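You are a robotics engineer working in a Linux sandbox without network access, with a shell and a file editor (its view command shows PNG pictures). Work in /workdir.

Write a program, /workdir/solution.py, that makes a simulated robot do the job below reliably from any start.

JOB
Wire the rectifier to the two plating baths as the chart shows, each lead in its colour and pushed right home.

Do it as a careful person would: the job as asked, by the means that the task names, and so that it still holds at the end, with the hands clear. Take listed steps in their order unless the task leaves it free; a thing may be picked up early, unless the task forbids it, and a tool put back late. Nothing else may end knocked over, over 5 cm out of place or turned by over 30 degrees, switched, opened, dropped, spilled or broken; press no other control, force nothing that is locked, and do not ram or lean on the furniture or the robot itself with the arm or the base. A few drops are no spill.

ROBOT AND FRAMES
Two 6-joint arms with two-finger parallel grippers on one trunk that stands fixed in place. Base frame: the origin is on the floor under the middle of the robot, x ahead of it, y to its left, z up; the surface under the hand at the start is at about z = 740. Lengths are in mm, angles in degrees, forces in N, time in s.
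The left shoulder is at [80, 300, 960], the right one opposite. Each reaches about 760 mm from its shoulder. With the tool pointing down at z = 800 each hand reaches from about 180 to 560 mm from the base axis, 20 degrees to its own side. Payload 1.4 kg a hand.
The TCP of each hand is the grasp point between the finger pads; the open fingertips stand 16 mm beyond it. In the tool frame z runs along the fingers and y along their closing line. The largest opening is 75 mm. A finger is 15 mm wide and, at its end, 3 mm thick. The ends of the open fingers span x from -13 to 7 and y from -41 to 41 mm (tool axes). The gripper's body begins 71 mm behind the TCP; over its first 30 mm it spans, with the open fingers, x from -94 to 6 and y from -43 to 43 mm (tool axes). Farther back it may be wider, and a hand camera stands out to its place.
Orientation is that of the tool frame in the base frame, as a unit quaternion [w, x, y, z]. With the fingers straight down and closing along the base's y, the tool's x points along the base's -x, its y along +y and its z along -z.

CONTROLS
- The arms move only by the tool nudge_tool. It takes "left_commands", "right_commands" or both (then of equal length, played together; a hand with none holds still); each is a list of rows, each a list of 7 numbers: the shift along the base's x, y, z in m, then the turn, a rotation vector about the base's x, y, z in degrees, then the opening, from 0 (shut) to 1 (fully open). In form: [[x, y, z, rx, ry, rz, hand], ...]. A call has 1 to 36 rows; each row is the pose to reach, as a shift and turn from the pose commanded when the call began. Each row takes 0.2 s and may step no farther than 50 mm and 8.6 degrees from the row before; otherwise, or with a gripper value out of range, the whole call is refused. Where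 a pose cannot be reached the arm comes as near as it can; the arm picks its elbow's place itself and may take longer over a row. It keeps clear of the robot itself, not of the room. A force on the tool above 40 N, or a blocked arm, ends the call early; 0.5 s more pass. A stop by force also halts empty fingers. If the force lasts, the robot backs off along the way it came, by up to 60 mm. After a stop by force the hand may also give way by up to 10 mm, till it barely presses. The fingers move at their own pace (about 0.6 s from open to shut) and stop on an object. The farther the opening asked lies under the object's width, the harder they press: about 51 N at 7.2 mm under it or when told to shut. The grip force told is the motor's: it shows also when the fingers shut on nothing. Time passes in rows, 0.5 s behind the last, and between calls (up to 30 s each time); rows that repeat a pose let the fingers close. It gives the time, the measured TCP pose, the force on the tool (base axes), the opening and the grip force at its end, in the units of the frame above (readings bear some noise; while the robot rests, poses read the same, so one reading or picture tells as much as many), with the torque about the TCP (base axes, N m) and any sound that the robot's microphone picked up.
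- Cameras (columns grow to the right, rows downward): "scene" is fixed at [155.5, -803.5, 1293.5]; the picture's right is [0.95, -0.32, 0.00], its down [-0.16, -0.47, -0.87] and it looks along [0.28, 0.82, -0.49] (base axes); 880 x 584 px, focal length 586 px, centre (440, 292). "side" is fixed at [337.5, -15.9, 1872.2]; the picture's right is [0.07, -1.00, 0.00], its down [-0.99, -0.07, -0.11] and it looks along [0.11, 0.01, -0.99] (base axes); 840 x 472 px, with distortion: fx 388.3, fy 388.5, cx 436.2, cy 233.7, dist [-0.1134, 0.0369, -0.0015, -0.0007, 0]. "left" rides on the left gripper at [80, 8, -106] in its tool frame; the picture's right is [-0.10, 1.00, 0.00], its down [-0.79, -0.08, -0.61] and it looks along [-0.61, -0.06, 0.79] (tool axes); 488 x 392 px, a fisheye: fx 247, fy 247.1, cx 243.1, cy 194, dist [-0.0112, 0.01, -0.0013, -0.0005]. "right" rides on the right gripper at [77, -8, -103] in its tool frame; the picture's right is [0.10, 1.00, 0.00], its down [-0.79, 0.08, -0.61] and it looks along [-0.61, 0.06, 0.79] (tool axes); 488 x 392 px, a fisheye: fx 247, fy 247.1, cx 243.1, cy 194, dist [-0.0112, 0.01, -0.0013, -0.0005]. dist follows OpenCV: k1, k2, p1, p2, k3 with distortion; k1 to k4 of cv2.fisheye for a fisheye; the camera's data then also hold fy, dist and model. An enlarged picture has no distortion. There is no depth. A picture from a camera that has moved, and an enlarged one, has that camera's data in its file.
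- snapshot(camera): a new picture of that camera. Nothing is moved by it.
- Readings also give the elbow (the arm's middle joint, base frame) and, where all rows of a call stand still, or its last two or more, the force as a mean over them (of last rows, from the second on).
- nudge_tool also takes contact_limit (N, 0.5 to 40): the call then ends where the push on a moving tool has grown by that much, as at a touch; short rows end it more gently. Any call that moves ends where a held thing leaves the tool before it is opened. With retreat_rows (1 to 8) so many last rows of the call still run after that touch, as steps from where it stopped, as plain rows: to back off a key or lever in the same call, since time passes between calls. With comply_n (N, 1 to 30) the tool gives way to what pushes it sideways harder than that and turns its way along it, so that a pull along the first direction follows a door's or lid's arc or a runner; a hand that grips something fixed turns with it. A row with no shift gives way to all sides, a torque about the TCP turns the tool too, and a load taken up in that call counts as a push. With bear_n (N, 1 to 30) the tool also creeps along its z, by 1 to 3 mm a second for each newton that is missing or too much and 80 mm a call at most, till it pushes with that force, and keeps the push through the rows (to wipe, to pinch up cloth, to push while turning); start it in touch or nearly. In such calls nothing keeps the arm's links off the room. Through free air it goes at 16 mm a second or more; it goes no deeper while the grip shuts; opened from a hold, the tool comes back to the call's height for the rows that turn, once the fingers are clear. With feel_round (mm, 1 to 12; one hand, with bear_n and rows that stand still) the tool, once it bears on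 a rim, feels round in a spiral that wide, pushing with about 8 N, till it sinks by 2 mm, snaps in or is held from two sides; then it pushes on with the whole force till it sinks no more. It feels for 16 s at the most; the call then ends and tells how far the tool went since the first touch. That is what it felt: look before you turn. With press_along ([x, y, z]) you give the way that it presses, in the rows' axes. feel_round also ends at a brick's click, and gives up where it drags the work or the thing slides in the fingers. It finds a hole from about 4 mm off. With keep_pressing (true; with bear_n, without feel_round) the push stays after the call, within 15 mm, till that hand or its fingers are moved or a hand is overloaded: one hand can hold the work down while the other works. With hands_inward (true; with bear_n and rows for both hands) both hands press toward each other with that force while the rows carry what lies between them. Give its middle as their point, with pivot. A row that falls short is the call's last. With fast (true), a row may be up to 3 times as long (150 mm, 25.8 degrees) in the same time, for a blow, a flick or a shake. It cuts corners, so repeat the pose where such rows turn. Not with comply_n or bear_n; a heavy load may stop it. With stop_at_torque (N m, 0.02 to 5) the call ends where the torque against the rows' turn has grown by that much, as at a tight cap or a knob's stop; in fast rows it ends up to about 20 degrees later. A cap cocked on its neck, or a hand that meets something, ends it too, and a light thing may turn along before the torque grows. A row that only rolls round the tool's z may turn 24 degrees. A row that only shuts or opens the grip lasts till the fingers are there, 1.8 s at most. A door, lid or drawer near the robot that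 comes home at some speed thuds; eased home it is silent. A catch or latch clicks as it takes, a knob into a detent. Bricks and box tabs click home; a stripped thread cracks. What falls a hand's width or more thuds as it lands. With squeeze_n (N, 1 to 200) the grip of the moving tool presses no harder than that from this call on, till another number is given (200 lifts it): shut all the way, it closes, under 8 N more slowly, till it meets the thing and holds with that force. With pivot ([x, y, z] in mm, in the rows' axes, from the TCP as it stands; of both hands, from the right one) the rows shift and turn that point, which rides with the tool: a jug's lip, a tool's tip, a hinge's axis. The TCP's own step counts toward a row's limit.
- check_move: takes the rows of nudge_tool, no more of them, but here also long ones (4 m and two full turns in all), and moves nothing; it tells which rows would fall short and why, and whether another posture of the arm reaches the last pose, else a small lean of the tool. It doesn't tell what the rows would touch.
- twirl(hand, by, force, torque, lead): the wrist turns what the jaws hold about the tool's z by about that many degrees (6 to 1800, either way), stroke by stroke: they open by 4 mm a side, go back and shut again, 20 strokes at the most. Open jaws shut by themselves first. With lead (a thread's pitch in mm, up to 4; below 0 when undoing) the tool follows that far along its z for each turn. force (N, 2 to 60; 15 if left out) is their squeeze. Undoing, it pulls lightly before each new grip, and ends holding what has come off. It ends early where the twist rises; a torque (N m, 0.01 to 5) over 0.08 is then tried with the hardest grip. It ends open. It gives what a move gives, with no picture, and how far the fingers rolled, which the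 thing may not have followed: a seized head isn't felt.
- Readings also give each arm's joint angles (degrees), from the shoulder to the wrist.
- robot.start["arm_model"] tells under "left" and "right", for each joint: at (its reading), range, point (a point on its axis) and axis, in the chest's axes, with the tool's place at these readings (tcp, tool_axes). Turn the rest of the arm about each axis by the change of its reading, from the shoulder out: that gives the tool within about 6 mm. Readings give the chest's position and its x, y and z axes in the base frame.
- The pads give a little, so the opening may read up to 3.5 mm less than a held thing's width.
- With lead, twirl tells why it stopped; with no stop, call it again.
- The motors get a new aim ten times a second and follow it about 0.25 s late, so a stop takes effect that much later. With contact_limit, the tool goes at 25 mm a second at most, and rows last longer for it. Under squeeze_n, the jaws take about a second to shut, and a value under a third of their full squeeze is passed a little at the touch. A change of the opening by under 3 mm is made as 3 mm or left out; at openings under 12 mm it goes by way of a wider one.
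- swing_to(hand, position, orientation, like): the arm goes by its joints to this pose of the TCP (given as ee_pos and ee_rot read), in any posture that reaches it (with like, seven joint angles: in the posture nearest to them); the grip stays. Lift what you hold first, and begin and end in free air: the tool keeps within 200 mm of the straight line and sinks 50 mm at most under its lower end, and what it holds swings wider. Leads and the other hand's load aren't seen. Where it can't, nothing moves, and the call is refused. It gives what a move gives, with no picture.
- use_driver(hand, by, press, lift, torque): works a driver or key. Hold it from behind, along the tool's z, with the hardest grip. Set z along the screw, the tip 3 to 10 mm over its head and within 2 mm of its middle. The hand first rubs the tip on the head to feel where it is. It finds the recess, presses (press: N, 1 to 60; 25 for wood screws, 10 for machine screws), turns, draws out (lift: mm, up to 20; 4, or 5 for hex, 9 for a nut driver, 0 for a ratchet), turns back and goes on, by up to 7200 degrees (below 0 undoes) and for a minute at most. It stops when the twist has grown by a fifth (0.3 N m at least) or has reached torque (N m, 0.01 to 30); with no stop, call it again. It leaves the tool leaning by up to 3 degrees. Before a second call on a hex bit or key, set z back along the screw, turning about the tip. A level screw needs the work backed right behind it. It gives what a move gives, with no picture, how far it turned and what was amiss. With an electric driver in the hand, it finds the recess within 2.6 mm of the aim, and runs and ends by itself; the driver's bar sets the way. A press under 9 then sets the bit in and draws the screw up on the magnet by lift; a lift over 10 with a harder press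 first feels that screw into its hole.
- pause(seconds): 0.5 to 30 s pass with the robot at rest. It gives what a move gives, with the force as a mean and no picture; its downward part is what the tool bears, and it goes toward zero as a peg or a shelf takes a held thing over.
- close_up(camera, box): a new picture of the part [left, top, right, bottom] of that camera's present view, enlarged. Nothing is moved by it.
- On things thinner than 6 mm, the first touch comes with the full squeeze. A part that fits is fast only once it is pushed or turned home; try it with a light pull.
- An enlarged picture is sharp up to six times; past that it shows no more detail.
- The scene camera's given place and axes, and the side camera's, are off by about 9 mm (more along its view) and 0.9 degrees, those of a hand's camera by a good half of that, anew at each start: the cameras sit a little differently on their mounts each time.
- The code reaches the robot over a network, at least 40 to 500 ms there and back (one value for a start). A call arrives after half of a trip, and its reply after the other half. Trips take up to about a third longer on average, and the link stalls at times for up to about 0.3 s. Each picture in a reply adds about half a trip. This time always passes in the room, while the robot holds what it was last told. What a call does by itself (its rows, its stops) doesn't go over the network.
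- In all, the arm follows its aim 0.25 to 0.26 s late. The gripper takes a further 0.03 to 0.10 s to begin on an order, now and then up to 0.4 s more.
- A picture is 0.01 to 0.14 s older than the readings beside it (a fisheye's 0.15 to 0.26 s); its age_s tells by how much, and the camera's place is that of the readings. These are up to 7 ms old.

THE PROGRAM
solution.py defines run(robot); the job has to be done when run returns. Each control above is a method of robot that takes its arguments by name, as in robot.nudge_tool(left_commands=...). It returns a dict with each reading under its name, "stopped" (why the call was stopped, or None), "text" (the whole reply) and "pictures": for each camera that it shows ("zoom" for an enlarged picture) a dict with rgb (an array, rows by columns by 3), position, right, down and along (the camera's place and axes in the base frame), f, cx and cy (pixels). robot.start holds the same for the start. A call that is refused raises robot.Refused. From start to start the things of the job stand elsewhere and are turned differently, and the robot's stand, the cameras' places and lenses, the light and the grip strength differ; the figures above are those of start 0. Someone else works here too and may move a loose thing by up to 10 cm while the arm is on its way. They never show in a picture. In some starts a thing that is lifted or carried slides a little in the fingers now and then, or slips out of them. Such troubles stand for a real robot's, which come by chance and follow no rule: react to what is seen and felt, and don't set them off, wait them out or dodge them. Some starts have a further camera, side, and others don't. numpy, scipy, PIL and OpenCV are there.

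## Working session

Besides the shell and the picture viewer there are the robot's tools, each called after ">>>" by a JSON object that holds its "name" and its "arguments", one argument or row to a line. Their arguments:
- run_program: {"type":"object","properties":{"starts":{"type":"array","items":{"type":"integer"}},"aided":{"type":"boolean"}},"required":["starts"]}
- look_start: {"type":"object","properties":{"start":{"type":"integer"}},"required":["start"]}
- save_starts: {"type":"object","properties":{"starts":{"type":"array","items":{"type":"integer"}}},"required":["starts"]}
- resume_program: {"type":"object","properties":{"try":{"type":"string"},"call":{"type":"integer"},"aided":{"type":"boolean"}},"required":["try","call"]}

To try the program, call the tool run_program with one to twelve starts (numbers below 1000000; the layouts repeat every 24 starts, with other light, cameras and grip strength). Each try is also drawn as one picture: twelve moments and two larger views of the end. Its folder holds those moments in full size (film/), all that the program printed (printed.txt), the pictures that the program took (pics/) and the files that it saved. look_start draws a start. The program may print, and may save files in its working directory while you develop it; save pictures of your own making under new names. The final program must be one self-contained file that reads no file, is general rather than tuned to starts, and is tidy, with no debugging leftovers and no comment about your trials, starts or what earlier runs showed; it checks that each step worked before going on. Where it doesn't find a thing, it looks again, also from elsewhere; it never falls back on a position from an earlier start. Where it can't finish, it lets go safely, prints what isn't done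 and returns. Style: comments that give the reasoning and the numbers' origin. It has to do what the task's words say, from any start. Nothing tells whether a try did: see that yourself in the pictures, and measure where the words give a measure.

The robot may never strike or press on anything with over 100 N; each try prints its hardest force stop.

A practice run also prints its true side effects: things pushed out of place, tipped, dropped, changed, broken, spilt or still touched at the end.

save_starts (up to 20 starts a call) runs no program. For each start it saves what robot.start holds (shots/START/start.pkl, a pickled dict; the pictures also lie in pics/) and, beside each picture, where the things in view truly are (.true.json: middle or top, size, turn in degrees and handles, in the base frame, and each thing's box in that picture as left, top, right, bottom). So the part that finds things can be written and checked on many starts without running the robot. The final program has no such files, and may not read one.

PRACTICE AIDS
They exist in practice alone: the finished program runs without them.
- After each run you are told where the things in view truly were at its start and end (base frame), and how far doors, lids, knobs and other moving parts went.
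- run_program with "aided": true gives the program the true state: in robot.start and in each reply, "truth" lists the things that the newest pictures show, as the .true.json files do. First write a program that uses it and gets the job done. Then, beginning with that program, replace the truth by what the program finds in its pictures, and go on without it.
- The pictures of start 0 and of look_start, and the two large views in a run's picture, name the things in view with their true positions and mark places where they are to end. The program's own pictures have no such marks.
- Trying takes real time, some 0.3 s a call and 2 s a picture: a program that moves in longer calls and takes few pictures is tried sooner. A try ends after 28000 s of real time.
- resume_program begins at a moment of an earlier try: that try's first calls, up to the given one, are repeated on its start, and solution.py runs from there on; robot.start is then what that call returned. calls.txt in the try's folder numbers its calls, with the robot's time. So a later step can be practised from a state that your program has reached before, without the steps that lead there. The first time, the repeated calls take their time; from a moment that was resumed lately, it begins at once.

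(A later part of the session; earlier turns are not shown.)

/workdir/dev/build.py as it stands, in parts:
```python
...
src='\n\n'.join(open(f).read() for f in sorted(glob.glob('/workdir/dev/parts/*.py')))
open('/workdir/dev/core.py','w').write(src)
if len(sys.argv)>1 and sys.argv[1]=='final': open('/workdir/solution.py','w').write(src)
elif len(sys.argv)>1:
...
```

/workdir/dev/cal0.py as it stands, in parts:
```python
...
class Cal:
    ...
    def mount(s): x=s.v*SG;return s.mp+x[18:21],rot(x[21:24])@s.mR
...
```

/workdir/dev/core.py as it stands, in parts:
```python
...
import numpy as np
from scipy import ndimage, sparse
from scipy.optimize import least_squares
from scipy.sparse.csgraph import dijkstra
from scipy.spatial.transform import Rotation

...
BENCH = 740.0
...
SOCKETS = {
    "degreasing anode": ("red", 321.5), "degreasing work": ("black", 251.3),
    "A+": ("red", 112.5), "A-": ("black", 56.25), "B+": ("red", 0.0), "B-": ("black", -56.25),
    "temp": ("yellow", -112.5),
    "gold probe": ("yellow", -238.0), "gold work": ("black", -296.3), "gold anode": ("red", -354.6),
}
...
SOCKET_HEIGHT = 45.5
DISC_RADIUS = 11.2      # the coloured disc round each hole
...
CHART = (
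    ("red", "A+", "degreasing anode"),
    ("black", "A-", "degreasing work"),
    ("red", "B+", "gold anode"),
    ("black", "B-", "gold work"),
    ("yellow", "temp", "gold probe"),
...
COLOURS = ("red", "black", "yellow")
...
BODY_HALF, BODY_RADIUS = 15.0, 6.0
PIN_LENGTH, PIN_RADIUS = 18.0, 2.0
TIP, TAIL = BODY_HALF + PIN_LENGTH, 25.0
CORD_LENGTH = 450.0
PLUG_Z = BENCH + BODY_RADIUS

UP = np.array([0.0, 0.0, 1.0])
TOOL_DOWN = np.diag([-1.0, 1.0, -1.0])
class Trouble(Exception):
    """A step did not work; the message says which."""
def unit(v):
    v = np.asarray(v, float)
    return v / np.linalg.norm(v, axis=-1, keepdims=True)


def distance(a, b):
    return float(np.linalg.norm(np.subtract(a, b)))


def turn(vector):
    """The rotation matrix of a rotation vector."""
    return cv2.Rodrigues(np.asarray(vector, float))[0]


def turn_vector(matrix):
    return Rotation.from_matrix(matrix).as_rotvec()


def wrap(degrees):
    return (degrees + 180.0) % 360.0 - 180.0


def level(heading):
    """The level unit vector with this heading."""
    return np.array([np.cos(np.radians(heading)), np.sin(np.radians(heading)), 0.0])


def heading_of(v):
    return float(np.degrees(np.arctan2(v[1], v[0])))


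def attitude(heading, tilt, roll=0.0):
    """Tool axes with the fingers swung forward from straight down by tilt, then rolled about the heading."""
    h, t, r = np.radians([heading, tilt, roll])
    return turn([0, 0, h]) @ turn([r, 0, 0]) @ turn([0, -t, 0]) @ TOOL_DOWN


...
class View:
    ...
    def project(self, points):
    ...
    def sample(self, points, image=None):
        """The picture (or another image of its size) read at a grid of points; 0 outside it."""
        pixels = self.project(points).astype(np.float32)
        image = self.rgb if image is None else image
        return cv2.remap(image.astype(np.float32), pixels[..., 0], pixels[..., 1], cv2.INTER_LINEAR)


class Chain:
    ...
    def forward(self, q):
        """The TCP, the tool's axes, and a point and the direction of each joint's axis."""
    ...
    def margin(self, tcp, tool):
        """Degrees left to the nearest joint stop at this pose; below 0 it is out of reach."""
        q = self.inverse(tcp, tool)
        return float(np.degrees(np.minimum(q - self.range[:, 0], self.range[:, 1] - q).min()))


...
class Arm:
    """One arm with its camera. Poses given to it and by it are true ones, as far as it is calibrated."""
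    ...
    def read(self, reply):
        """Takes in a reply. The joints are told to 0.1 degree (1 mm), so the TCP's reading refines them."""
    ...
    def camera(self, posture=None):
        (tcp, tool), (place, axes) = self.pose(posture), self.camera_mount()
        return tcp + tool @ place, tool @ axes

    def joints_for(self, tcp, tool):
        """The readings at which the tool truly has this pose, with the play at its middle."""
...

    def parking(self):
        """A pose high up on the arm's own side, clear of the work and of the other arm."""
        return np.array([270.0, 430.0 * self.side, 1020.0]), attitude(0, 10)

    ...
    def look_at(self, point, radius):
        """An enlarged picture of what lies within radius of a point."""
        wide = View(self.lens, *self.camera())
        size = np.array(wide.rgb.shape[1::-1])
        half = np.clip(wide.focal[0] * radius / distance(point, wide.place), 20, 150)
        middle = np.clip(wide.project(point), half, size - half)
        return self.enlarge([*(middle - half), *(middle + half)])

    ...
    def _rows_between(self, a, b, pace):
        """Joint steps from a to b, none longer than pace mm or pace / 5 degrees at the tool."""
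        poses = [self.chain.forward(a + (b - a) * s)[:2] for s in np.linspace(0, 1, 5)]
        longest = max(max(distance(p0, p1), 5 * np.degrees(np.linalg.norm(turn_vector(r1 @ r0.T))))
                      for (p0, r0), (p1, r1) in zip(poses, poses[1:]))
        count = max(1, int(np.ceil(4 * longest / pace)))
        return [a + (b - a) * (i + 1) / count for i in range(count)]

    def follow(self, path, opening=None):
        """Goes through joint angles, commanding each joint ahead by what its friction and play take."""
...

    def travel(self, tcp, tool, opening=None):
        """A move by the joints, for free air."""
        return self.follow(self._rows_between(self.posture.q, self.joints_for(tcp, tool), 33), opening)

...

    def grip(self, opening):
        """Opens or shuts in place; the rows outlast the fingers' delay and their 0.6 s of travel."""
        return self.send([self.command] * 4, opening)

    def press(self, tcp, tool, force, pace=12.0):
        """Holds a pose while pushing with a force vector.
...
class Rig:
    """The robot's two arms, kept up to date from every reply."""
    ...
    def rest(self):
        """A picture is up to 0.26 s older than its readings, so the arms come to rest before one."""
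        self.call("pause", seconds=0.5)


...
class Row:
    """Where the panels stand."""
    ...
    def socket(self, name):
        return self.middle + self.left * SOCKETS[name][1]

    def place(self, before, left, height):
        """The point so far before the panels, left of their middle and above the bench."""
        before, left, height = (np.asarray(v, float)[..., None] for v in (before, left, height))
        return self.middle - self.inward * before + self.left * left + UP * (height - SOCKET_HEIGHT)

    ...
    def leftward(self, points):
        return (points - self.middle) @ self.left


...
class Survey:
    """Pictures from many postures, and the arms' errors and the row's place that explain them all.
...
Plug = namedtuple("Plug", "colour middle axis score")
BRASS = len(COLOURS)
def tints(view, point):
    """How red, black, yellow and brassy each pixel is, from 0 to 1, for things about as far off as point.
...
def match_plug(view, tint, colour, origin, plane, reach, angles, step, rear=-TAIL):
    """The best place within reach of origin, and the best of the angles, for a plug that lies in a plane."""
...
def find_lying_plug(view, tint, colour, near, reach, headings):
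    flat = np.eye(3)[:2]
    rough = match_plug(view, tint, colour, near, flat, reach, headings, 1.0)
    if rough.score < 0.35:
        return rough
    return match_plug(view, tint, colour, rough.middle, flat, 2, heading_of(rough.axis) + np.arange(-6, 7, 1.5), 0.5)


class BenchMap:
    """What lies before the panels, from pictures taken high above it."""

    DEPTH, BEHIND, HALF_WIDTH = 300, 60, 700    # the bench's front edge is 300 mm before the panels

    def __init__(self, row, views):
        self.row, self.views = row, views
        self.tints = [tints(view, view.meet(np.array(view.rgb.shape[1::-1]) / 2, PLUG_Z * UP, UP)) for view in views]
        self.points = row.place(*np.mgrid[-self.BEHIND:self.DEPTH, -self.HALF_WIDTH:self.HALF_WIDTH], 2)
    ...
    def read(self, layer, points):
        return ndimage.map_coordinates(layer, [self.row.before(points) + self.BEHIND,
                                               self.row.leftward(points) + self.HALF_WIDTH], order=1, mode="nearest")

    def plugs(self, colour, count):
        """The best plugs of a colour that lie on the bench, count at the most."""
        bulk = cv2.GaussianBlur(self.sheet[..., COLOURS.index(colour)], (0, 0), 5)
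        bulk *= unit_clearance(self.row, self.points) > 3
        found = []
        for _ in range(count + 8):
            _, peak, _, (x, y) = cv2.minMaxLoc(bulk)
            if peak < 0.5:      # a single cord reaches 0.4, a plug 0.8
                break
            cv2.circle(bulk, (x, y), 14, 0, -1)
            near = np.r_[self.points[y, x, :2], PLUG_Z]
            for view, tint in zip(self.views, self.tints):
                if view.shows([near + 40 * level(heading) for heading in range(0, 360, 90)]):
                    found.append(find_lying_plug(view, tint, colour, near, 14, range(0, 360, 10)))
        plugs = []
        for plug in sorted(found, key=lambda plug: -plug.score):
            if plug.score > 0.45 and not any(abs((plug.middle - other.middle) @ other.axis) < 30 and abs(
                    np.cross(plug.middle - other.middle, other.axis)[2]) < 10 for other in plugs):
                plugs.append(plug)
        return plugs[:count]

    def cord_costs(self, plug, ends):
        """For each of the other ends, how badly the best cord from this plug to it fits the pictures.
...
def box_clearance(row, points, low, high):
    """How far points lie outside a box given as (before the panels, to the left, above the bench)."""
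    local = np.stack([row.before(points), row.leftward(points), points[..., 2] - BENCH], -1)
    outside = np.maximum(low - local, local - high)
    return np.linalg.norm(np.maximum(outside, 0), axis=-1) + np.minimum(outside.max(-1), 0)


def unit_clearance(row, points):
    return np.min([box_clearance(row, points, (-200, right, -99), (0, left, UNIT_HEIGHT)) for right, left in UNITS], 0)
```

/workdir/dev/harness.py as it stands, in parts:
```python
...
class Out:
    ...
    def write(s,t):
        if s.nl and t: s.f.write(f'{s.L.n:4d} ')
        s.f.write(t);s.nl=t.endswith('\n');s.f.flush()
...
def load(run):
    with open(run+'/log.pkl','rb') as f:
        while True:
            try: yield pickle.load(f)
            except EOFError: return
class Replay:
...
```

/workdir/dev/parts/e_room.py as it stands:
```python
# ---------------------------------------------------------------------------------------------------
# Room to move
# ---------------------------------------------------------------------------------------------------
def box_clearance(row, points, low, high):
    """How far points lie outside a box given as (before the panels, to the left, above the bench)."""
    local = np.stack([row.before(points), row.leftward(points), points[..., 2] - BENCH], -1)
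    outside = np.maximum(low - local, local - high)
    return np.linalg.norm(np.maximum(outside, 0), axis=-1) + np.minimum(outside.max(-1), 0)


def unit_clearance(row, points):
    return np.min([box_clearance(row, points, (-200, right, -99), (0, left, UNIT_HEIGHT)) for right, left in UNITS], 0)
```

View /workdir/v/a.png

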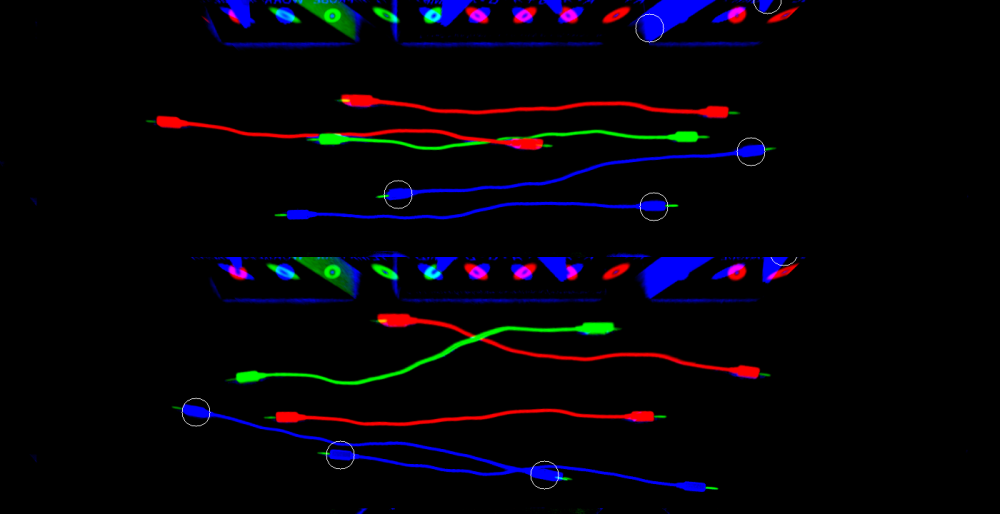

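```bash
cd /workdir && python3 - <<'E'
p='/workdir/dev/parts/d_sight.py';s=open(p).read()
s=s.replace("        bulk *= unit_clearance(self.row, self.points) > 3\n","        bulk *= self.row.before(self.points) > np.where(np.abs(self.row.leftward(self.points)) < 415, 3, -40)\n")
s=s.replace('''            if plug.score > 0.45 and not any(abs((plug.middle - other.middle) @ other.axis) < 30 and abs(
                    np.cross(plug.middle - other.middle, other.axis)[2]) < 10 for other in plugs):
                plugs.append(plug)
''','''            known = any(abs((plug.middle - other.middle) @ other.axis) < 30
                        and abs(np.cross(plug.middle - other.middle, other.axis)[2]) < 10 for other in plugs)
            if plug.score > 0.58 and not known and unit_clearance(self.row, plug.middle + TIP * plug.axis) > -6:
                plugs.append(plug)
''')
s=s.replace('''class BenchMap:''','''def find_disc(view, tint, colour, row, near):
    """Where on the panel a socket's disc shows, and how clearly."""
    step, spare, half = 0.2, 25, 80
    plane = np.array([row.left, UP])
    sheet = view.sample(near + (np.indices((2 * (half + spare) + 1,) * 2).T - half - spare) * step @ plane,
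                        tint[..., COLOURS.index(colour)])
    out = np.hypot(*(np.indices((2 * half + 1,) * 2) - half)) * step - DISC_RADIUS
    stencil = np.float32(-out * np.exp(-out ** 2 / 2))
    _, score, _, spot = cv2.minMaxLoc(cv2.matchTemplate(sheet, stencil / stencil[stencil > 0].sum(), cv2.TM_CCORR))
    return near + (np.array(spot) - spare) * step @ plane, score


class BenchMap:''')
open(p,'w').write(s)
p='/workdir/dev/parts/b_arm.py';s=open(p).read()
a=s.index("    def travel(self");b=s.index("    def grip(self")
s=s[:a]+'''    def line(self, start, end, pace=30.0):
        """Joint angles along the straight way between two poses, pace mm apart."""
        swing = turn_vector(end[1] @ start[1].T)
        count = int(np.ceil(max(1, distance(start[0], end[0]) / pace, np.degrees(np.linalg.norm(swing)) / 6)))
        return [self.joints_for(start[0] + (end[0] - start[0]) * s, turn(swing * s) @ start[1])
                for s in np.arange(1, count + 1) / count]

    def arc(self, start, end):
        """Joint angles from pose to pose with each joint turning evenly."""
        return self._rows_between(self.joints_for(*start), self.joints_for(*end), 33)

    def travel(self, tcp, tool, opening=None):
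        return self.follow(self.arc(self.pose(), (tcp, tool)), opening)

    def glide(self, tcp, tool, pace=15.0, opening=None):
        return self.follow(self.line(self.pose(), (tcp, tool), pace), opening)

    def settle(self, tcp, tool, along, tolerance):
        """Goes to a pose and, as the joints stick and slip, corrects what it misses across a direction."""
        for _ in range(5):
            self.glide(tcp, tool, 8)
            if np.linalg.norm(np.cross(tcp - self.pose()[0], along)) < tolerance:
                break

'''+s[b:]
s=s.replace('''    def parking(self):''','''    def reaches(self, tcp, tool):
        if self.chain.margin(tcp, tool) < -10:
            return False
        q = self.joints_for(tcp, tool)
        return np.abs(q - self.chain.range.T).min() > np.radians(3) and distance(self.pose((q, 0))[0], tcp) < 1

    def parking(self):''')
open(p,'w').write(s)
E
cat >> dev/parts/e_room.py <<'E'


def hand_points(tcp, tool, opening):
    """Points along the hand's edges: fingers that flare to 37 mm thick, body, wrist and camera."""
    inner = opening / 2
    edges = np.array([[(7, inner + 3.5, 16), (0, inner + 37, -60)], [(-6, inner + 3.5, 16), (-60, inner + 37, -66)],
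                      [(-6, inner, 16), (-85, inner, -66)], [(0, inner + 37, -60), (-60, inner + 37, -66)],
                      [(6, 50, -72), (-94, 45, -72)], [(-44, 50, -90), (-44, 45, -200)],
                      [(-94, 20, -101), (-85, 20, -200)], [(0, 20, -110), (92, 22, -100)]])
    half = np.linspace(edges[:, 0], edges[:, 1], 9).reshape(-1, 3)
    return tcp + np.vstack([half, half * [1, -1, 1]]) @ tool.T


class Room:
    """What a hand must keep clear of: the units, the plugs in them, the robot's stand and the other arm."""

    STAND_FRONT, STAND_TOP = 150.0, 885.0   # of the slab that carries the arms
    LINK_RADIUS = 45.0

    def __init__(self, rig, row, seated):
        self.rig, self.row, self.seated = rig, row, seated

    def clearance(self, tcp, tool, opening):
        points = hand_points(tcp, tool, opening)
        gaps = [unit_clearance(self.row, points), np.max(points[:, ::2] - [self.STAND_FRONT, self.STAND_TOP], 1)]
        for name in self.seated:
            middle = np.array([20, SOCKETS[name][1], SOCKET_HEIGHT])
            gaps.append(box_clearance(self.row, points, middle - [22, 8, 8], middle + [22, 8, 8]))
        return np.min(gaps)

    def _balls(self, arm, q, opening):
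        joints = arm.chain.forward(q)[2]
        hand = hand_points(*arm.pose((q, 0)), opening)
        links = np.linspace(joints[:4], joints[1:5], 7).reshape(-1, 3)
        return np.vstack([hand, links]), np.r_[np.zeros(len(hand)), np.full(len(links), self.LINK_RADIUS)]

    def gap_between_arms(self, arm, q, opening):
        other = self.rig.other(arm)
        (mine, my_radii), (its, its_radii) = self._balls(arm, q, opening), self._balls(other, other.posture.q, other.width)
        return np.min(cdist(mine, its) - my_radii[:, None] - its_radii)

    def _free(self, arm, q, opening):
        pose = arm.pose((q, 0))
        return min(self.clearance(*pose, opening), self.gap_between_arms(arm, q, opening) - 15,
                   hand_points(*pose, opening)[:, 2].min() - BENCH - 25)

    def move(self, arm, tcp, tool, opening):
        """Takes an empty hand to a pose: directly if that is clear, else over the top."""
        start, end = arm.pose(), (tcp, tool)
        width = max(opening, arm.width)
        rise, sink = ((self.row.place(max(self.row.before(p), 120), self.row.leftward(p), max(p[2] - BENCH, 170)), axes)
                      for p, axes in (start, end))
        wanted = min(20, self._free(arm, arm.posture.q, width), self._free(arm, arm.joints_for(*end), width)) - 2
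        ways = (lambda: arm.arc(start, end),
                lambda: arm.line(start, rise) + arm.arc(rise, sink) + arm.line(sink, end),
                lambda: arm.line(start, rise) + arm.line(rise, sink) + arm.line(sink, end))
        for way in ways:
            path = way()
            if all(self._free(arm, q, width) > wanted for q in path):
                arm.follow(path, opening)
                if distance(arm.pose()[0], tcp) > 15:
                    raise Trouble(f"the {arm.hand} hand fell short of its pose")
                return
        raise Trouble(f"the {arm.hand} hand has no clear way")
E
cat > dev/parts/f_job.py <<'E'
# ---------------------------------------------------------------------------------------------------
# Taking hold of a plug
# ---------------------------------------------------------------------------------------------------
# The fingers' front edges slope at 45 degrees. Tilted by 37 they stand nearly upright, which keeps
# the hand off the panel, and the camera behind them still clears the bench.
TILT = 37.0
OPENING = 22.0      # 5 mm to spare on each side, yet narrow enough to get in between neighbours
HOVER = 55.0

# How the hand stands to the plug. A yaw of 180 takes it from the pin's side.
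Hold = namedtuple("Hold", "tilt yaw roll")


def hold_cost(hold):
    return (hold.roll / 16) ** 2 + (wrap(2 * hold.yaw) / 20) ** 2


# Where reach or a panel forbids a square hold, the fingers come askew and right the plug as they shut.
PLUGGING_HOLDS = sorted((Hold(TILT, yaw, roll) for yaw in (0, 7, -7, 14, -14, 21, -21)
                         for roll in (0, 8, -8, 16, -16, 23, -23, 30, -30)), key=hold_cost)
SHIFTING_HOLDS = sorted((Hold(tilt, yaw + skew, roll) for tilt in (10, TILT) for yaw in (0, 180) for skew in (0, 20, -20)
                         for roll in (0, 16, -16, 30, -30, 38, -38)), key=hold_cost)


def holding_pose(plug, hold, lift=0.0):
    """The hand's pose that holds a lying plug, fingertips 1 mm over the bench, or lift mm back from there."""
    heading, yaw, roll = np.radians([heading_of(plug.axis), hold.yaw, hold.roll])
    frame = turn([0, 0, heading]) @ turn([roll, 0, 0]) @ turn([0, 0, yaw])
    tool = frame @ attitude(0, hold.tilt)
    # The fingers' lowest corners go as far past the plug's axis as the lower one has room for.
    depth = (BODY_RADIUS - 1 - 9.5 * abs(np.sin(roll))) / np.cos(roll)
    # The pads bear about 4 mm ahead of those corners. Holding 6 mm behind the body's middle leaves
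    # 14 mm of it standing out beyond the fingers.
    corner = plug.middle - 6 * plug.axis + frame @ [-4, 0, lift - depth]
    return corner - tool @ Arm.FINGERTIPS.mean(0), tool


# A plug in the fingers: its pin's tip in tool axes, and the tilt of the hand that sets the pin level.
Grip = namedtuple("Grip", "tip tilt")
USUAL_GRIP = Grip(Arm.FINGERTIPS.mean(0) + attitude(0, TILT).T @ [TIP + 10, 0, BODY_RADIUS - 1], TILT)

# One end of a lead, the socket for it, its other end if that is known, and how little this is wished for.
Task = namedtuple("Task", "plug socket mate cost")
# How a task is taken on; if not direct, the plug is only shifted to a better place.
Plan = namedtuple("Plan", "task arm hold direct cost")


# ---------------------------------------------------------------------------------------------------
# The job
# ---------------------------------------------------------------------------------------------------
class Job:
    ROUNDS = 36         # ten plugs, and room for shifting, slips and misses
    CARRY_BEFORE, CARRY_HEIGHT = 125.0, 78.0    # of the TCP: the pin passes over the plugs that are in
    STAND_OFF = 14.0    # from there the onlooker sees the pin against the white panel, beside the disc

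    def __init__(self, rig):
        self.rig = rig
        self.seated = []        # the sockets whose plugs are home
        self.setbacks = []      # the places where taking a plug has failed
        self.last_seen = {}
        self.row = self.room = self.bench = None

    def run(self):
        self.row = Survey(self.rig).run()
        self.room = Room(self.rig, self.row, self.seated)
        for round_number in range(self.ROUNDS):
            if len(self.seated) == len(SOCKETS):
                break
            try:
                self.look_over(round_number)
                self.carry_out(self.choose())
            except Trouble as trouble:
                print(f"Starting this step over: {trouble}.")
                self.let_go()

    # ---- deciding
    def look_over(self, round_number):
        """Maps the bench, from a slightly different place each time so that nothing stays hidden."""
        spread = (250, 215, 285)[round_number % 3]
        self.raise_hands(lambda arm: (self.row.place(200, spread * arm.side, 290), attitude(0, 10)))
        self.rig.rest()
        self.bench = BenchMap(self.row, [arm.look_at(self.row.place(135, left * arm.side, 0), 180)
                                         for arm in self.rig.arms for left in (spread - 115, spread + 110)])

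    def seated_plug(self, name):
        return Plug(SOCKETS[name][0], self.row.socket(name) - BODY_HALF * self.row.inward, self.row.inward, 1.0)

    def tasks(self, colour):
        """What may be done next with the leads of a colour. One lead is finished before its twin is begun."""
        lines = [line[1:] for line in CHART if line[0] == colour and not set(line[1:]) <= set(self.seated)]
        begun = [(a, b) for line in lines for a, b in (line, line[::-1]) if a in self.seated]
        plugs = self.bench.plugs(colour, 2 * len(lines) - len(begun)) if lines else []
        ends = plugs + [self.seated_plug(name) for name, _ in begun]
        leads = self.pair_up(colour, plugs, ends) if len(lines) > 1 else [ends] if len(ends) == 2 else []
        print(colour, [(p.middle[:2].round(), round(heading_of(p.axis)), round(p.score, 2)) for p in plugs])  #dbg
        if begun:
            return [Task(plug, begun[0][1], mate, -1.0) for plug, mate in leads if mate is ends[-1]]
        # The lead farther left takes the line farther left, and so do its ends, so that cords do not loop.
        lines.sort(key=lambda line: SOCKETS[line[1]][1])
        leads.sort(key=lambda lead: sum(self.row.leftward(plug.middle) for plug in lead))
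        tasks = []
        for lead, line in zip(leads, lines):
            lead = sorted(lead, key=lambda plug: self.row.leftward(plug.middle))
            line = sorted(line, key=lambda name: SOCKETS[name][1])
            nearness = min(self.row.before(plug.middle) for plug in lead) / 40
            tasks += [Task(plug, name, mate, nearness) for plug, name, mate in zip(lead, line, lead[::-1])]
        return tasks

    def pair_up(self, colour, plugs, ends):
        """Which ends of two leads of one colour belong together."""
        costs = {}
        for i, plug in enumerate(plugs):
            for j, cost in enumerate(self.bench.cord_costs(plug, ends)):
                costs.setdefault((min(i, j), max(i, j)), []).append(cost)
        costs = {pair: np.mean(both_ways) for pair, both_ways in costs.items() if pair[0] != pair[1]}
        print('   pairs', {k: round(float(v)) for k, v in costs.items()})  #dbg
        # Two plugs that were seen to be one lead, and have not stirred since, are still one.
        for pair in costs:
            if any(cdist([ends[k].middle for k in pair], lead).min(1).max() < 12 for lead in self.last_seen.get(colour, [])):
                costs[pair] = min(costs[pair], 4) - 3
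        if len(ends) == 4:
            options = [[(0, k), tuple(sorted({1, 2, 3} - {k}))] for k in (1, 2, 3)]
            pairs = min(options, key=lambda option: sum(costs[pair] for pair in option))
        else:
            pairs = sorted(costs, key=costs.get)[:1]
        if min((costs[pair] for pair in pairs), default=99) > 15:
            return []
        leads = [[ends[k] for k in pair] for pair in pairs]
        self.last_seen[colour] = [[plug.middle for plug in lead] for lead in leads]
        return leads

    def find_hold(self, arm, plug, holds):
        for hold in holds:
            poses = [holding_pose(plug, hold, lift) for lift in (0, HOVER / 2, HOVER)]
            if arm.reaches(*poses[0]) and arm.reaches(*poses[-1]) and all(
                    self.room.clearance(*pose, OPENING) > 2 for pose in poses):
                return hold
        return None

    def plugging_pose(self, hole, roll, grip, depth):
        """The hand's pose with the pin level and its tip so deep in the hole."""
        tool = attitude(self.row.heading, grip.tilt, roll)
        return hole + depth * self.row.inward - tool @ grip.tip, tool

    def plugging_roll(self, arm, name):
        """Rolling the hand about the pin, toward its own shoulder, lets it reach farther across."""
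        for roll in np.array([0, -12, -24]) * arm.side:
            # Pushing takes some reach beyond the pin's length.
            if all(arm.reaches(*self.plugging_pose(self.row.socket(name), roll, USUAL_GRIP, depth)) for depth in (-80, 50)):
                return roll
        return None

    def plan(self, task):
        plans = []
        for arm in self.rig.arms:
            roll = self.plugging_roll(arm, task.socket)
            hold = None if roll is None else self.find_hold(arm, task.plug, PLUGGING_HOLDS)
            if hold:
                stretch = distance(arm.chain.points[0], self.row.socket(task.socket)) / 200
                plans.append(Plan(task, arm, hold, True, task.cost + hold_cost(hold) + abs(roll) / 12 + stretch))
        return min(plans, key=lambda plan: plan.cost, default=None)

    def plan_shift(self, task):
        plans = [Plan(task, arm, hold, False, task.cost + hold_cost(hold) + 9) for arm in self.rig.arms
                 for hold in [self.find_hold(arm, task.plug, SHIFTING_HOLDS)] if hold]
        return min(plans, key=lambda plan: plan.cost, default=None)

    def choose(self):
        plans = [self.plan(task) or self.plan_shift(task) for colour in COLOURS for task in self.tasks(colour)]
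        plans = [plan._replace(cost=plan.cost + 2 * self.setbacks_at(plan.task.plug)) for plan in plans if plan]
        if not plans:
            raise Trouble("no loose plug is in sight and in reach")
        for p in sorted(plans, key=lambda plan: plan.cost): print('   plan', p.task.plug.middle[:2].round(), p.task.socket, p.arm.hand, tuple(p.hold), p.direct, round(p.cost, 1))  #dbg
        return min(plans, key=lambda plan: plan.cost)

    def setbacks_at(self, plug):
        return sum(distance(place, plug.middle) < 20 for place in self.setbacks)

    # ---- fetching
    def carry_out(self, plan):
        task, arm = plan.task, plan.arm
        other = self.rig.other(arm)
        self.room.move(other, *other.parking(), 75)
        hold = self.pick(arm, task.plug, plan.hold, PLUGGING_HOLDS if plan.direct else SHIFTING_HOLDS)
        if plan.direct and self.plug_in(arm, task.socket):
            self.seated.append(task.socket)
            print(f"The {task.plug.colour} plug is home in {task.socket}.")
        else:
            self.lay_down(arm, task, hold)

    def pick(self, arm, plug, hold, holds):
        # If an earlier try here failed, the fingers stay higher, above a cord that may lie alongside.
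        lift = (0.0, 3.5, 1.5)[self.setbacks_at(plug) % 3]
        self.setbacks.append(plug.middle)
        arm.grip(OPENING)
        self.room.move(arm, *holding_pose(plug, hold, HOVER), OPENING)
        self.rig.rest()
        view = arm.look_at(plug.middle, 60)
        seen = plug  #dbg
        plug = find_lying_plug(view, tints(view, plug.middle), plug.colour, plug.middle, 12,
                               heading_of(plug.axis) + np.arange(-20, 21, 10))
        print('   hover', plug.middle - seen.middle, round(wrap(heading_of(plug.axis) - heading_of(seen.axis)), 1), round(plug.score, 2)); DBG('hover', view, plug)  #dbg
        hold = self.find_hold(arm, plug, holds) if plug.score > 0.5 else None
        if not hold:
            raise Trouble(f"the {plug.colour} plug is not where it was seen")
        arm.settle(*holding_pose(plug, hold, 16), UP, 1.2)
        arm.glide(*holding_pose(plug, hold, lift), 5)
        print('   down', attitude(heading_of(plug.axis), 0).T @ (arm.pose()[0] - holding_pose(plug, hold, lift)[0]) * [-1, 1, -1], tuple(hold))  #dbg
        arm.grip(0)
        print('   shut', attitude(heading_of(plug.axis), 0).T @ (arm.pose()[0] - holding_pose(plug, hold, lift)[0]) * [-1, 1, -1], arm.width)  #dbg
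        self.check_held(arm)
        # Drawing the plug back as it rises slips it out from under any cord that lies across it.
        tcp, tool = holding_pose(plug, hold, 6)
        drawn = (tcp - 30 * plug.axis - max(0.0, 30 * -plug.axis @ self.row.inward) * self.row.inward, tool)
        if not arm.reaches(*drawn) or self.room.clearance(*drawn, 12) < 2:
            drawn = (tcp, tool)
        raised = (drawn[0] + holding_pose(plug, hold, HOVER)[0] - tcp, tool)
        arm.follow(arm.line(arm.pose(), drawn, 10) + arm.line(drawn, raised, 15))
        self.check_held(arm)
        return hold

    @staticmethod
    def check_held(arm):
        """The 12 mm body reads 11 between the pads; a sleeve reads less, a cord caught with it more."""
        if not 10.0 < arm.width < 12.3:
            raise Trouble(f"the {arm.hand} hand does not hold a plug squarely ({arm.width} mm)")

    def carry(self, arm, tcp, tool):
        """Carries a plug low over the bench to a pose, first drawing away from the panels."""
        start = arm.pose()
        out = (self.row.place(max(self.row.before(start[0]), self.CARRY_BEFORE), self.row.leftward(start[0]),
                              self.CARRY_HEIGHT), start[1])
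        over = (np.r_[tcp[:2], BENCH + self.CARRY_HEIGHT], tool)
        arm.follow(arm.line(start, out, 20) + arm.line(out, over, 20))
        self.check_held(arm)

    def lay_down(self, arm, task, hold):
        """Lays the held plug on a bare spot from which it can be taken to its socket."""
        hold = Hold(hold.tilt, 180 * round(hold.yaw / 180), 0)
        tcp, tool = arm.pose()
        heading = heading_of(-tool[:, 0]) - hold.yaw
        clutter = cv2.GaussianBlur(self.bench.sheet[..., :BRASS].max(-1), (0, 0), 12)
        spots = []
        for before, aside, swing in itertools.product(range(110, 231, 30), range(-320, 321, 40), range(-180, 180, 30)):
            plug = task.plug._replace(middle=self.row.place(before, self.row.leftward(tcp) + aside, BODY_RADIUS),
                                      axis=level(heading + swing))
            toward_mate = task.mate.middle - plug.middle
            if task.mate.middle[2] < PLUG_Z + 10 or np.linalg.norm(toward_mate) < CORD_LENGTH - 30:
                spots.append((20 * self.bench.read(clutter, plug.middle[None])[0] + abs(aside) / 150 + abs(swing) / 90
                              + unit(toward_mate) @ plug.axis, plug))
        spots = [plug for _, plug in sorted(spots, key=lambda spot: spot[0])]
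        spot = None
        for plug in (plug for plug in spots if self.find_hold(arm, plug, [hold])):
            spot = spot or plug
            if any(self.plugging_roll(taker, task.socket) is not None and self.find_hold(taker, plug, PLUGGING_HOLDS[:1])
                   for taker in self.rig.arms):
                spot = plug
                break
        if spot is None:
            raise Trouble("there is no place to lay the plug down")
        print('   lay down', spot.middle, heading_of(spot.axis))  #dbg
        self.carry(arm, *holding_pose(spot, hold))
        arm.glide(*holding_pose(spot, hold, 1.5), 10)
        arm.grip(OPENING)
        arm.glide(*holding_pose(spot, hold, HOVER))

    # ---- plugging
    def plug_in(self, arm, name):
        """True once the plug is home and let go; False with the plug still held, clear of the panel."""
        hole, roll, grip = self.row.socket(name), self.plugging_roll(arm, name), USUAL_GRIP
        gate = self.plugging_pose(hole + 20 * UP, roll, grip, 47 - self.CARRY_BEFORE)
        self.carry(arm, *gate)
        arm.glide(*self.plugging_pose(hole, roll, grip, -self.STAND_OFF), 12)
        onlooker = self.post_onlooker(arm, hole)
        # Across the panel the aim rests on the calibration alone, so a miss is followed by tries to each side.
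        for aside in (0.0, 1.5, -1.5, 0.0):
            grip, aim = self.line_up(arm, onlooker, name, roll, grip)
            if grip is None:
                break
            aim = aim + DBG_OFFSET(self, name, aside)  #dbg
            if self.push_home(arm, aim + aside * self.row.left, roll, grip):
                self.release(arm)
                DBG('home', onlooker.look_at(hole - 22 * self.row.inward, 45), self.seated_plug(name))  #dbg
                return True
            arm.glide(*self.plugging_pose(aim, roll, grip, -self.STAND_OFF), 5)
        arm.glide(*gate, 12)
        return False

    def post_onlooker(self, arm, hole):
        """Sets the other hand where its camera sees the pin from the side, over the neighbouring plugs."""
        onlooker = self.rig.other(arm)
        for away, angle in itertools.product((380, 430, 490), (55, 63, 47)):
            heading = self.row.heading - angle * onlooker.side
            tool = attitude(heading, 32)
            tcp = hole - 22 * self.row.inward + away * unit(UP / 3 - level(heading)) - tool @ (onlooker.mount[0] * [1, 0, 1])
            if onlooker.reaches(tcp, tool) and self.room.gap_between_arms(onlooker, onlooker.joints_for(tcp, tool), 75) > 45:
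                self.room.move(onlooker, tcp, tool, 75)
                print('   onlooker', away, angle)  #dbg
                return onlooker
        raise Trouble(f"the {onlooker.hand} hand has no place to look on from")

    def line_up(self, arm, onlooker, name, roll, grip):
        """Measures how the plug sits in the fingers, and where the hole is as the same picture has it."""
        hole, colour = self.row.socket(name), SOCKETS[name][0]
        for _ in range(3):
            self.rig.rest()
            self.check_held(arm)
            view = onlooker.look_at(hole - 22 * self.row.inward, 45)
            tint = tints(view, hole)
            tcp, tool = arm.pose()
            plane = (tool @ attitude(0, TILT).T).T[::2]     # ahead and up, midway between the pads
            plug = match_plug(view, tint, colour, tcp + tool @ USUAL_GRIP.tip - TIP * plane[0], plane, 14,
                              range(-48, 49, 6), 0.5, rear=4)
            angle = heading_of(plane @ plug.axis)
            plug = match_plug(view, tint, colour, plug.middle, plane, 1.6, angle + np.arange(-4, 4.1), 0.2, rear=4)
            seen = Grip(tool.T @ (plug.middle + TIP * plug.axis - tcp), TILT - heading_of(plane @ plug.axis))
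            disc, clarity = find_disc(view, tint, colour, self.row, hole)
            aim = np.r_[hole[:2], disc[2]] if clarity > 0.5 else hole
            print('   held', attitude(0, TILT) @ (seen.tip - USUAL_GRIP.tip), round(seen.tilt, 1), round(plug.score, 2), 'disc', disc - hole, round(clarity, 2)); DBG('held', view, plug, disc); DBG('own', arm.look_at(hole, 18), None, hole)  #dbg
            if plug.score < 0.5 or abs(seen.tilt - TILT) > 14 or self.room.clearance(
                    *self.plugging_pose(aim, roll, seen, PIN_LENGTH), 12) < 0:
                break
            if distance(seen.tip, grip.tip) < 4:
                return seen, aim
            grip = seen
            arm.glide(*self.plugging_pose(aim, roll, grip, -self.STAND_OFF), 5)
        return None, None

    def push_home(self, arm, aim, roll, grip):
        inward = self.row.inward

        def depth():
            tcp, tool = arm.pose()
            return (tcp + tool @ grip.tip - aim) @ inward

        arm.settle(*self.plugging_pose(aim, roll, grip, -4), inward, 0.6)
        print('   lined', arm.pose()[0] + arm.pose()[1] @ grip.tip - aim)  #dbg
        home, force, log = False, 0.0, ''
        while force < 22 and not home:
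            force += 2 if depth() > -2 else 0
            home = "snap" in arm.press(*self.plugging_pose(aim, roll, grip, min(depth() + 2, PIN_LENGTH)), max(force, 1) * inward)
            log += f' {force:.0f}:{depth():.1f}' + (str((arm.pose()[0] + arm.pose()[1] @ grip.tip - aim)[1:].round(1)) if force in (2, 8) or home else '')  #dbg
            if force >= 8 and depth() < 4.5:
                break
        print('   push', log, home)  #dbg
        arm.press(*self.plugging_pose(aim, roll, grip, depth() - force / 4), 0 * inward, 25)
        return home

    def release(self, arm):
        """Opens and leaves upward and back, which takes the fingers off the plug without touching its cord."""
        arm.grip(OPENING + 4)
        tcp, tool = arm.pose()
        arm.glide(tcp + tool @ attitude(0, TILT).T @ [-25, 0, 45], tool, 12)

    # ---- clearing off
    def raise_hands(self, pose_for):
        """The hand that is farther out on its own side goes first, and so makes room for the other."""
        for arm in sorted(self.rig.arms, key=lambda arm: arm.side * (arm.pose()[0] - pose_for(arm)[0])[1]):
            self.room.move(arm, *pose_for(arm), max(arm.opening, OPENING))

    def let_go(self):
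        """Sets down whatever a hand still holds, and lifts the hands off the bench."""
        for arm in self.rig.arms:
            tcp, tool = arm.pose()
            if arm.opening == 0 and arm.width > 2 and tcp[2] > BENCH + 30:
                tcp = self.row.place(max(self.row.before(tcp), 110), self.row.leftward(tcp), tcp[2] - BENCH)
                arm.glide(tcp, tool, 10)
                tcp = np.r_[tcp[:2], BENCH + 23]
                arm.glide(tcp, tool, 10)
            arm.grip(max(arm.opening, OPENING + 4))
            if tcp[2] < BENCH + 70:
                arm.glide(tcp + HOVER * unit(np.cross(tool[:, 1], np.cross(UP, tool[:, 1]))), tool)


def run(robot):
    job = Job(Rig(robot))
    try:
        job.run()
        job.raise_hands(Arm.parking)
    except Trouble as trouble:
        print(f"Stopped: {trouble}.")
    missing = [name for name in SOCKETS if name not in job.seated]
    print(f"Not done: no plug in {', '.join(missing)}." if missing else "All five leads are plugged in.")
E
python3 - <<'E'
p='/workdir/dev/parts/a_head.py';s=open(p).read()
s=s.replace("from scipy import ndimage, sparse\n","from scipy import ndimage\n").replace("from scipy.sparse.csgraph import dijkstra\n","from scipy.spatial.distance import cdist\n")
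s=s.replace("UP = np.array","DBG = lambda *a: None; DBG_OFFSET = lambda *a: 0  #dbg\nUP = np.array")
open(p,'w').write(s)
p='/workdir/dev/build.py';s=open(p).read()
s=s.replace("open('/workdir/solution.py','w').write(src)","open('/workdir/solution.py','w').write(''.join(l for l in src.splitlines(True) if '#dbg' not in l))")
open(p,'w').write(s)
E
cat > dev/probes.py <<'E'
import core,cv2,numpy as np,pickle,os
def install(L):
    os.makedirs('d',exist_ok=True)
    def DBG(tag,view,plug,pt=None):
        im=view.rgb[...,::-1].copy();dot=lambda P,c:cv2.circle(im,tuple(np.clip(view.project(P),-999,999).round().astype(int)),2,c,-1)
        if plug is not None:
            for t in(-15,15,33): dot(plug.middle+t*plug.axis,(0,255,0))
        if pt is not None: dot(pt,(255,255,0))
        cv2.imwrite(f'd/{L.n:04d}_{tag}.jpg',im[::-1,::-1])
    core.DBG=DBG
    init=core.BenchMap.__init__
    def f(s,row,views):
        init(s,row,views);b,l=np.mgrid[-60:320,620:-620:-1];P=row.place(b,l,4);best=np.full(b.shape,1e9);mos=np.zeros((*b.shape,3))
        for v in views:
            d=np.where(v.sample(P,np.ones(v.rgb.shape[:2]))>0.99,np.linalg.norm(P-v.place,axis=-1),1e9);m=d<best;best[m]=d[m];mos[m]=v.sample(P)[m]
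        cv2.imwrite(f'd/{L.n:04d}_map.jpg',mos[...,::-1]);pickle.dump((row.numbers,views),open(f'd/{L.n:04d}_map.pkl','wb'))
    core.BenchMap.__init__=f
E
python3 dev/build.py dev
cat > dev/ev3.py <<'E'
import sys;sys.path.insert(0,'/workdir/dev')
from ev1 import *;import io,contextlib
from multiprocessing import Pool
def one(i):
    row,E,V,T=pickle.load(open(f'D/{i}/ov.pkl','rb'));rig=Rig(Replay(f'D/{i}'))
    for a,e in zip(rig.arms,E): a.errors=e
    J=Job(rig);J.row=Row(*row);J.room=Room(rig,J.row,J.seated);J.bench=BenchMap(J.row,[v for v in V if v.fisheye is None]);o=f'{i}:'
    with contextlib.redirect_stdout(io.StringIO()): TT=[t for c in COLOURS for t in J.tasks(c)]
    t0=time.time()
    for t in TT:
        p=J.plan(t) or J.plan_shift(t)
        if not p or not p.direct or hold_cost(p.hold)>1.5: o+=f' [{J.row.before(t.plug.middle):.0f},{t.plug.middle[1]:.0f},h{heading_of(t.plug.axis):.0f}>{t.socket[:6]} '+('NONE' if not p else f"{'' if p.direct else 'SHIFT'}{p.hold.yaw},{p.hold.roll}")+']'
    return o+f' {len(TT)} {time.time()-t0:.1f}s'
with Pool(2) as p: print('\n'.join(p.map(one,range(24))))
E
OMP_NUM_THREADS=1 python3 dev/ev3.py
```

```text
0: [198,-221,h-108>gold a 14,-23] [55,308,h112>temp -14,-8] 10 0.3s
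1: 10 0.3s
2: [212,-188,h-97>gold w 14,-16] 8 0.1s
3: [17,-414,h-87>gold a 7,23] 10 0.3s
4: 10 0.3s
5: [84,-250,h-97>A+ 0,23] 10 0.2s
6: 10 0.2s
7: 10 0.2s
8: 10 0.2s
9: 10 0.2s
10: [12,-166,h-85>A+ 21,30] 10 0.4s
11: 10 0.2s
12: [36,-229,h-94>gold a 14,8] [-6,430,h78>degrea -14,-30] 10 0.4s
13: 10 0.1s
14: [255,-287,h-125>gold w 14,-30] [33,196,h100>temp 0,-23] 10 0.3s
15: 10 0.2s
16: 10 0.2s
17: 10 0.2s
18: 10 0.1s
19: 10 0.3s
20: [252,226,h84>degrea -14,8] [168,-239,h-105>gold p 7,-30] 10 0.2s
21: 10 0.2s
22: [9,383,h77>degrea SHIFT-20,-38] 10 0.7s
23: [262,214,h94>degrea -7,23] 10 0.2s
```

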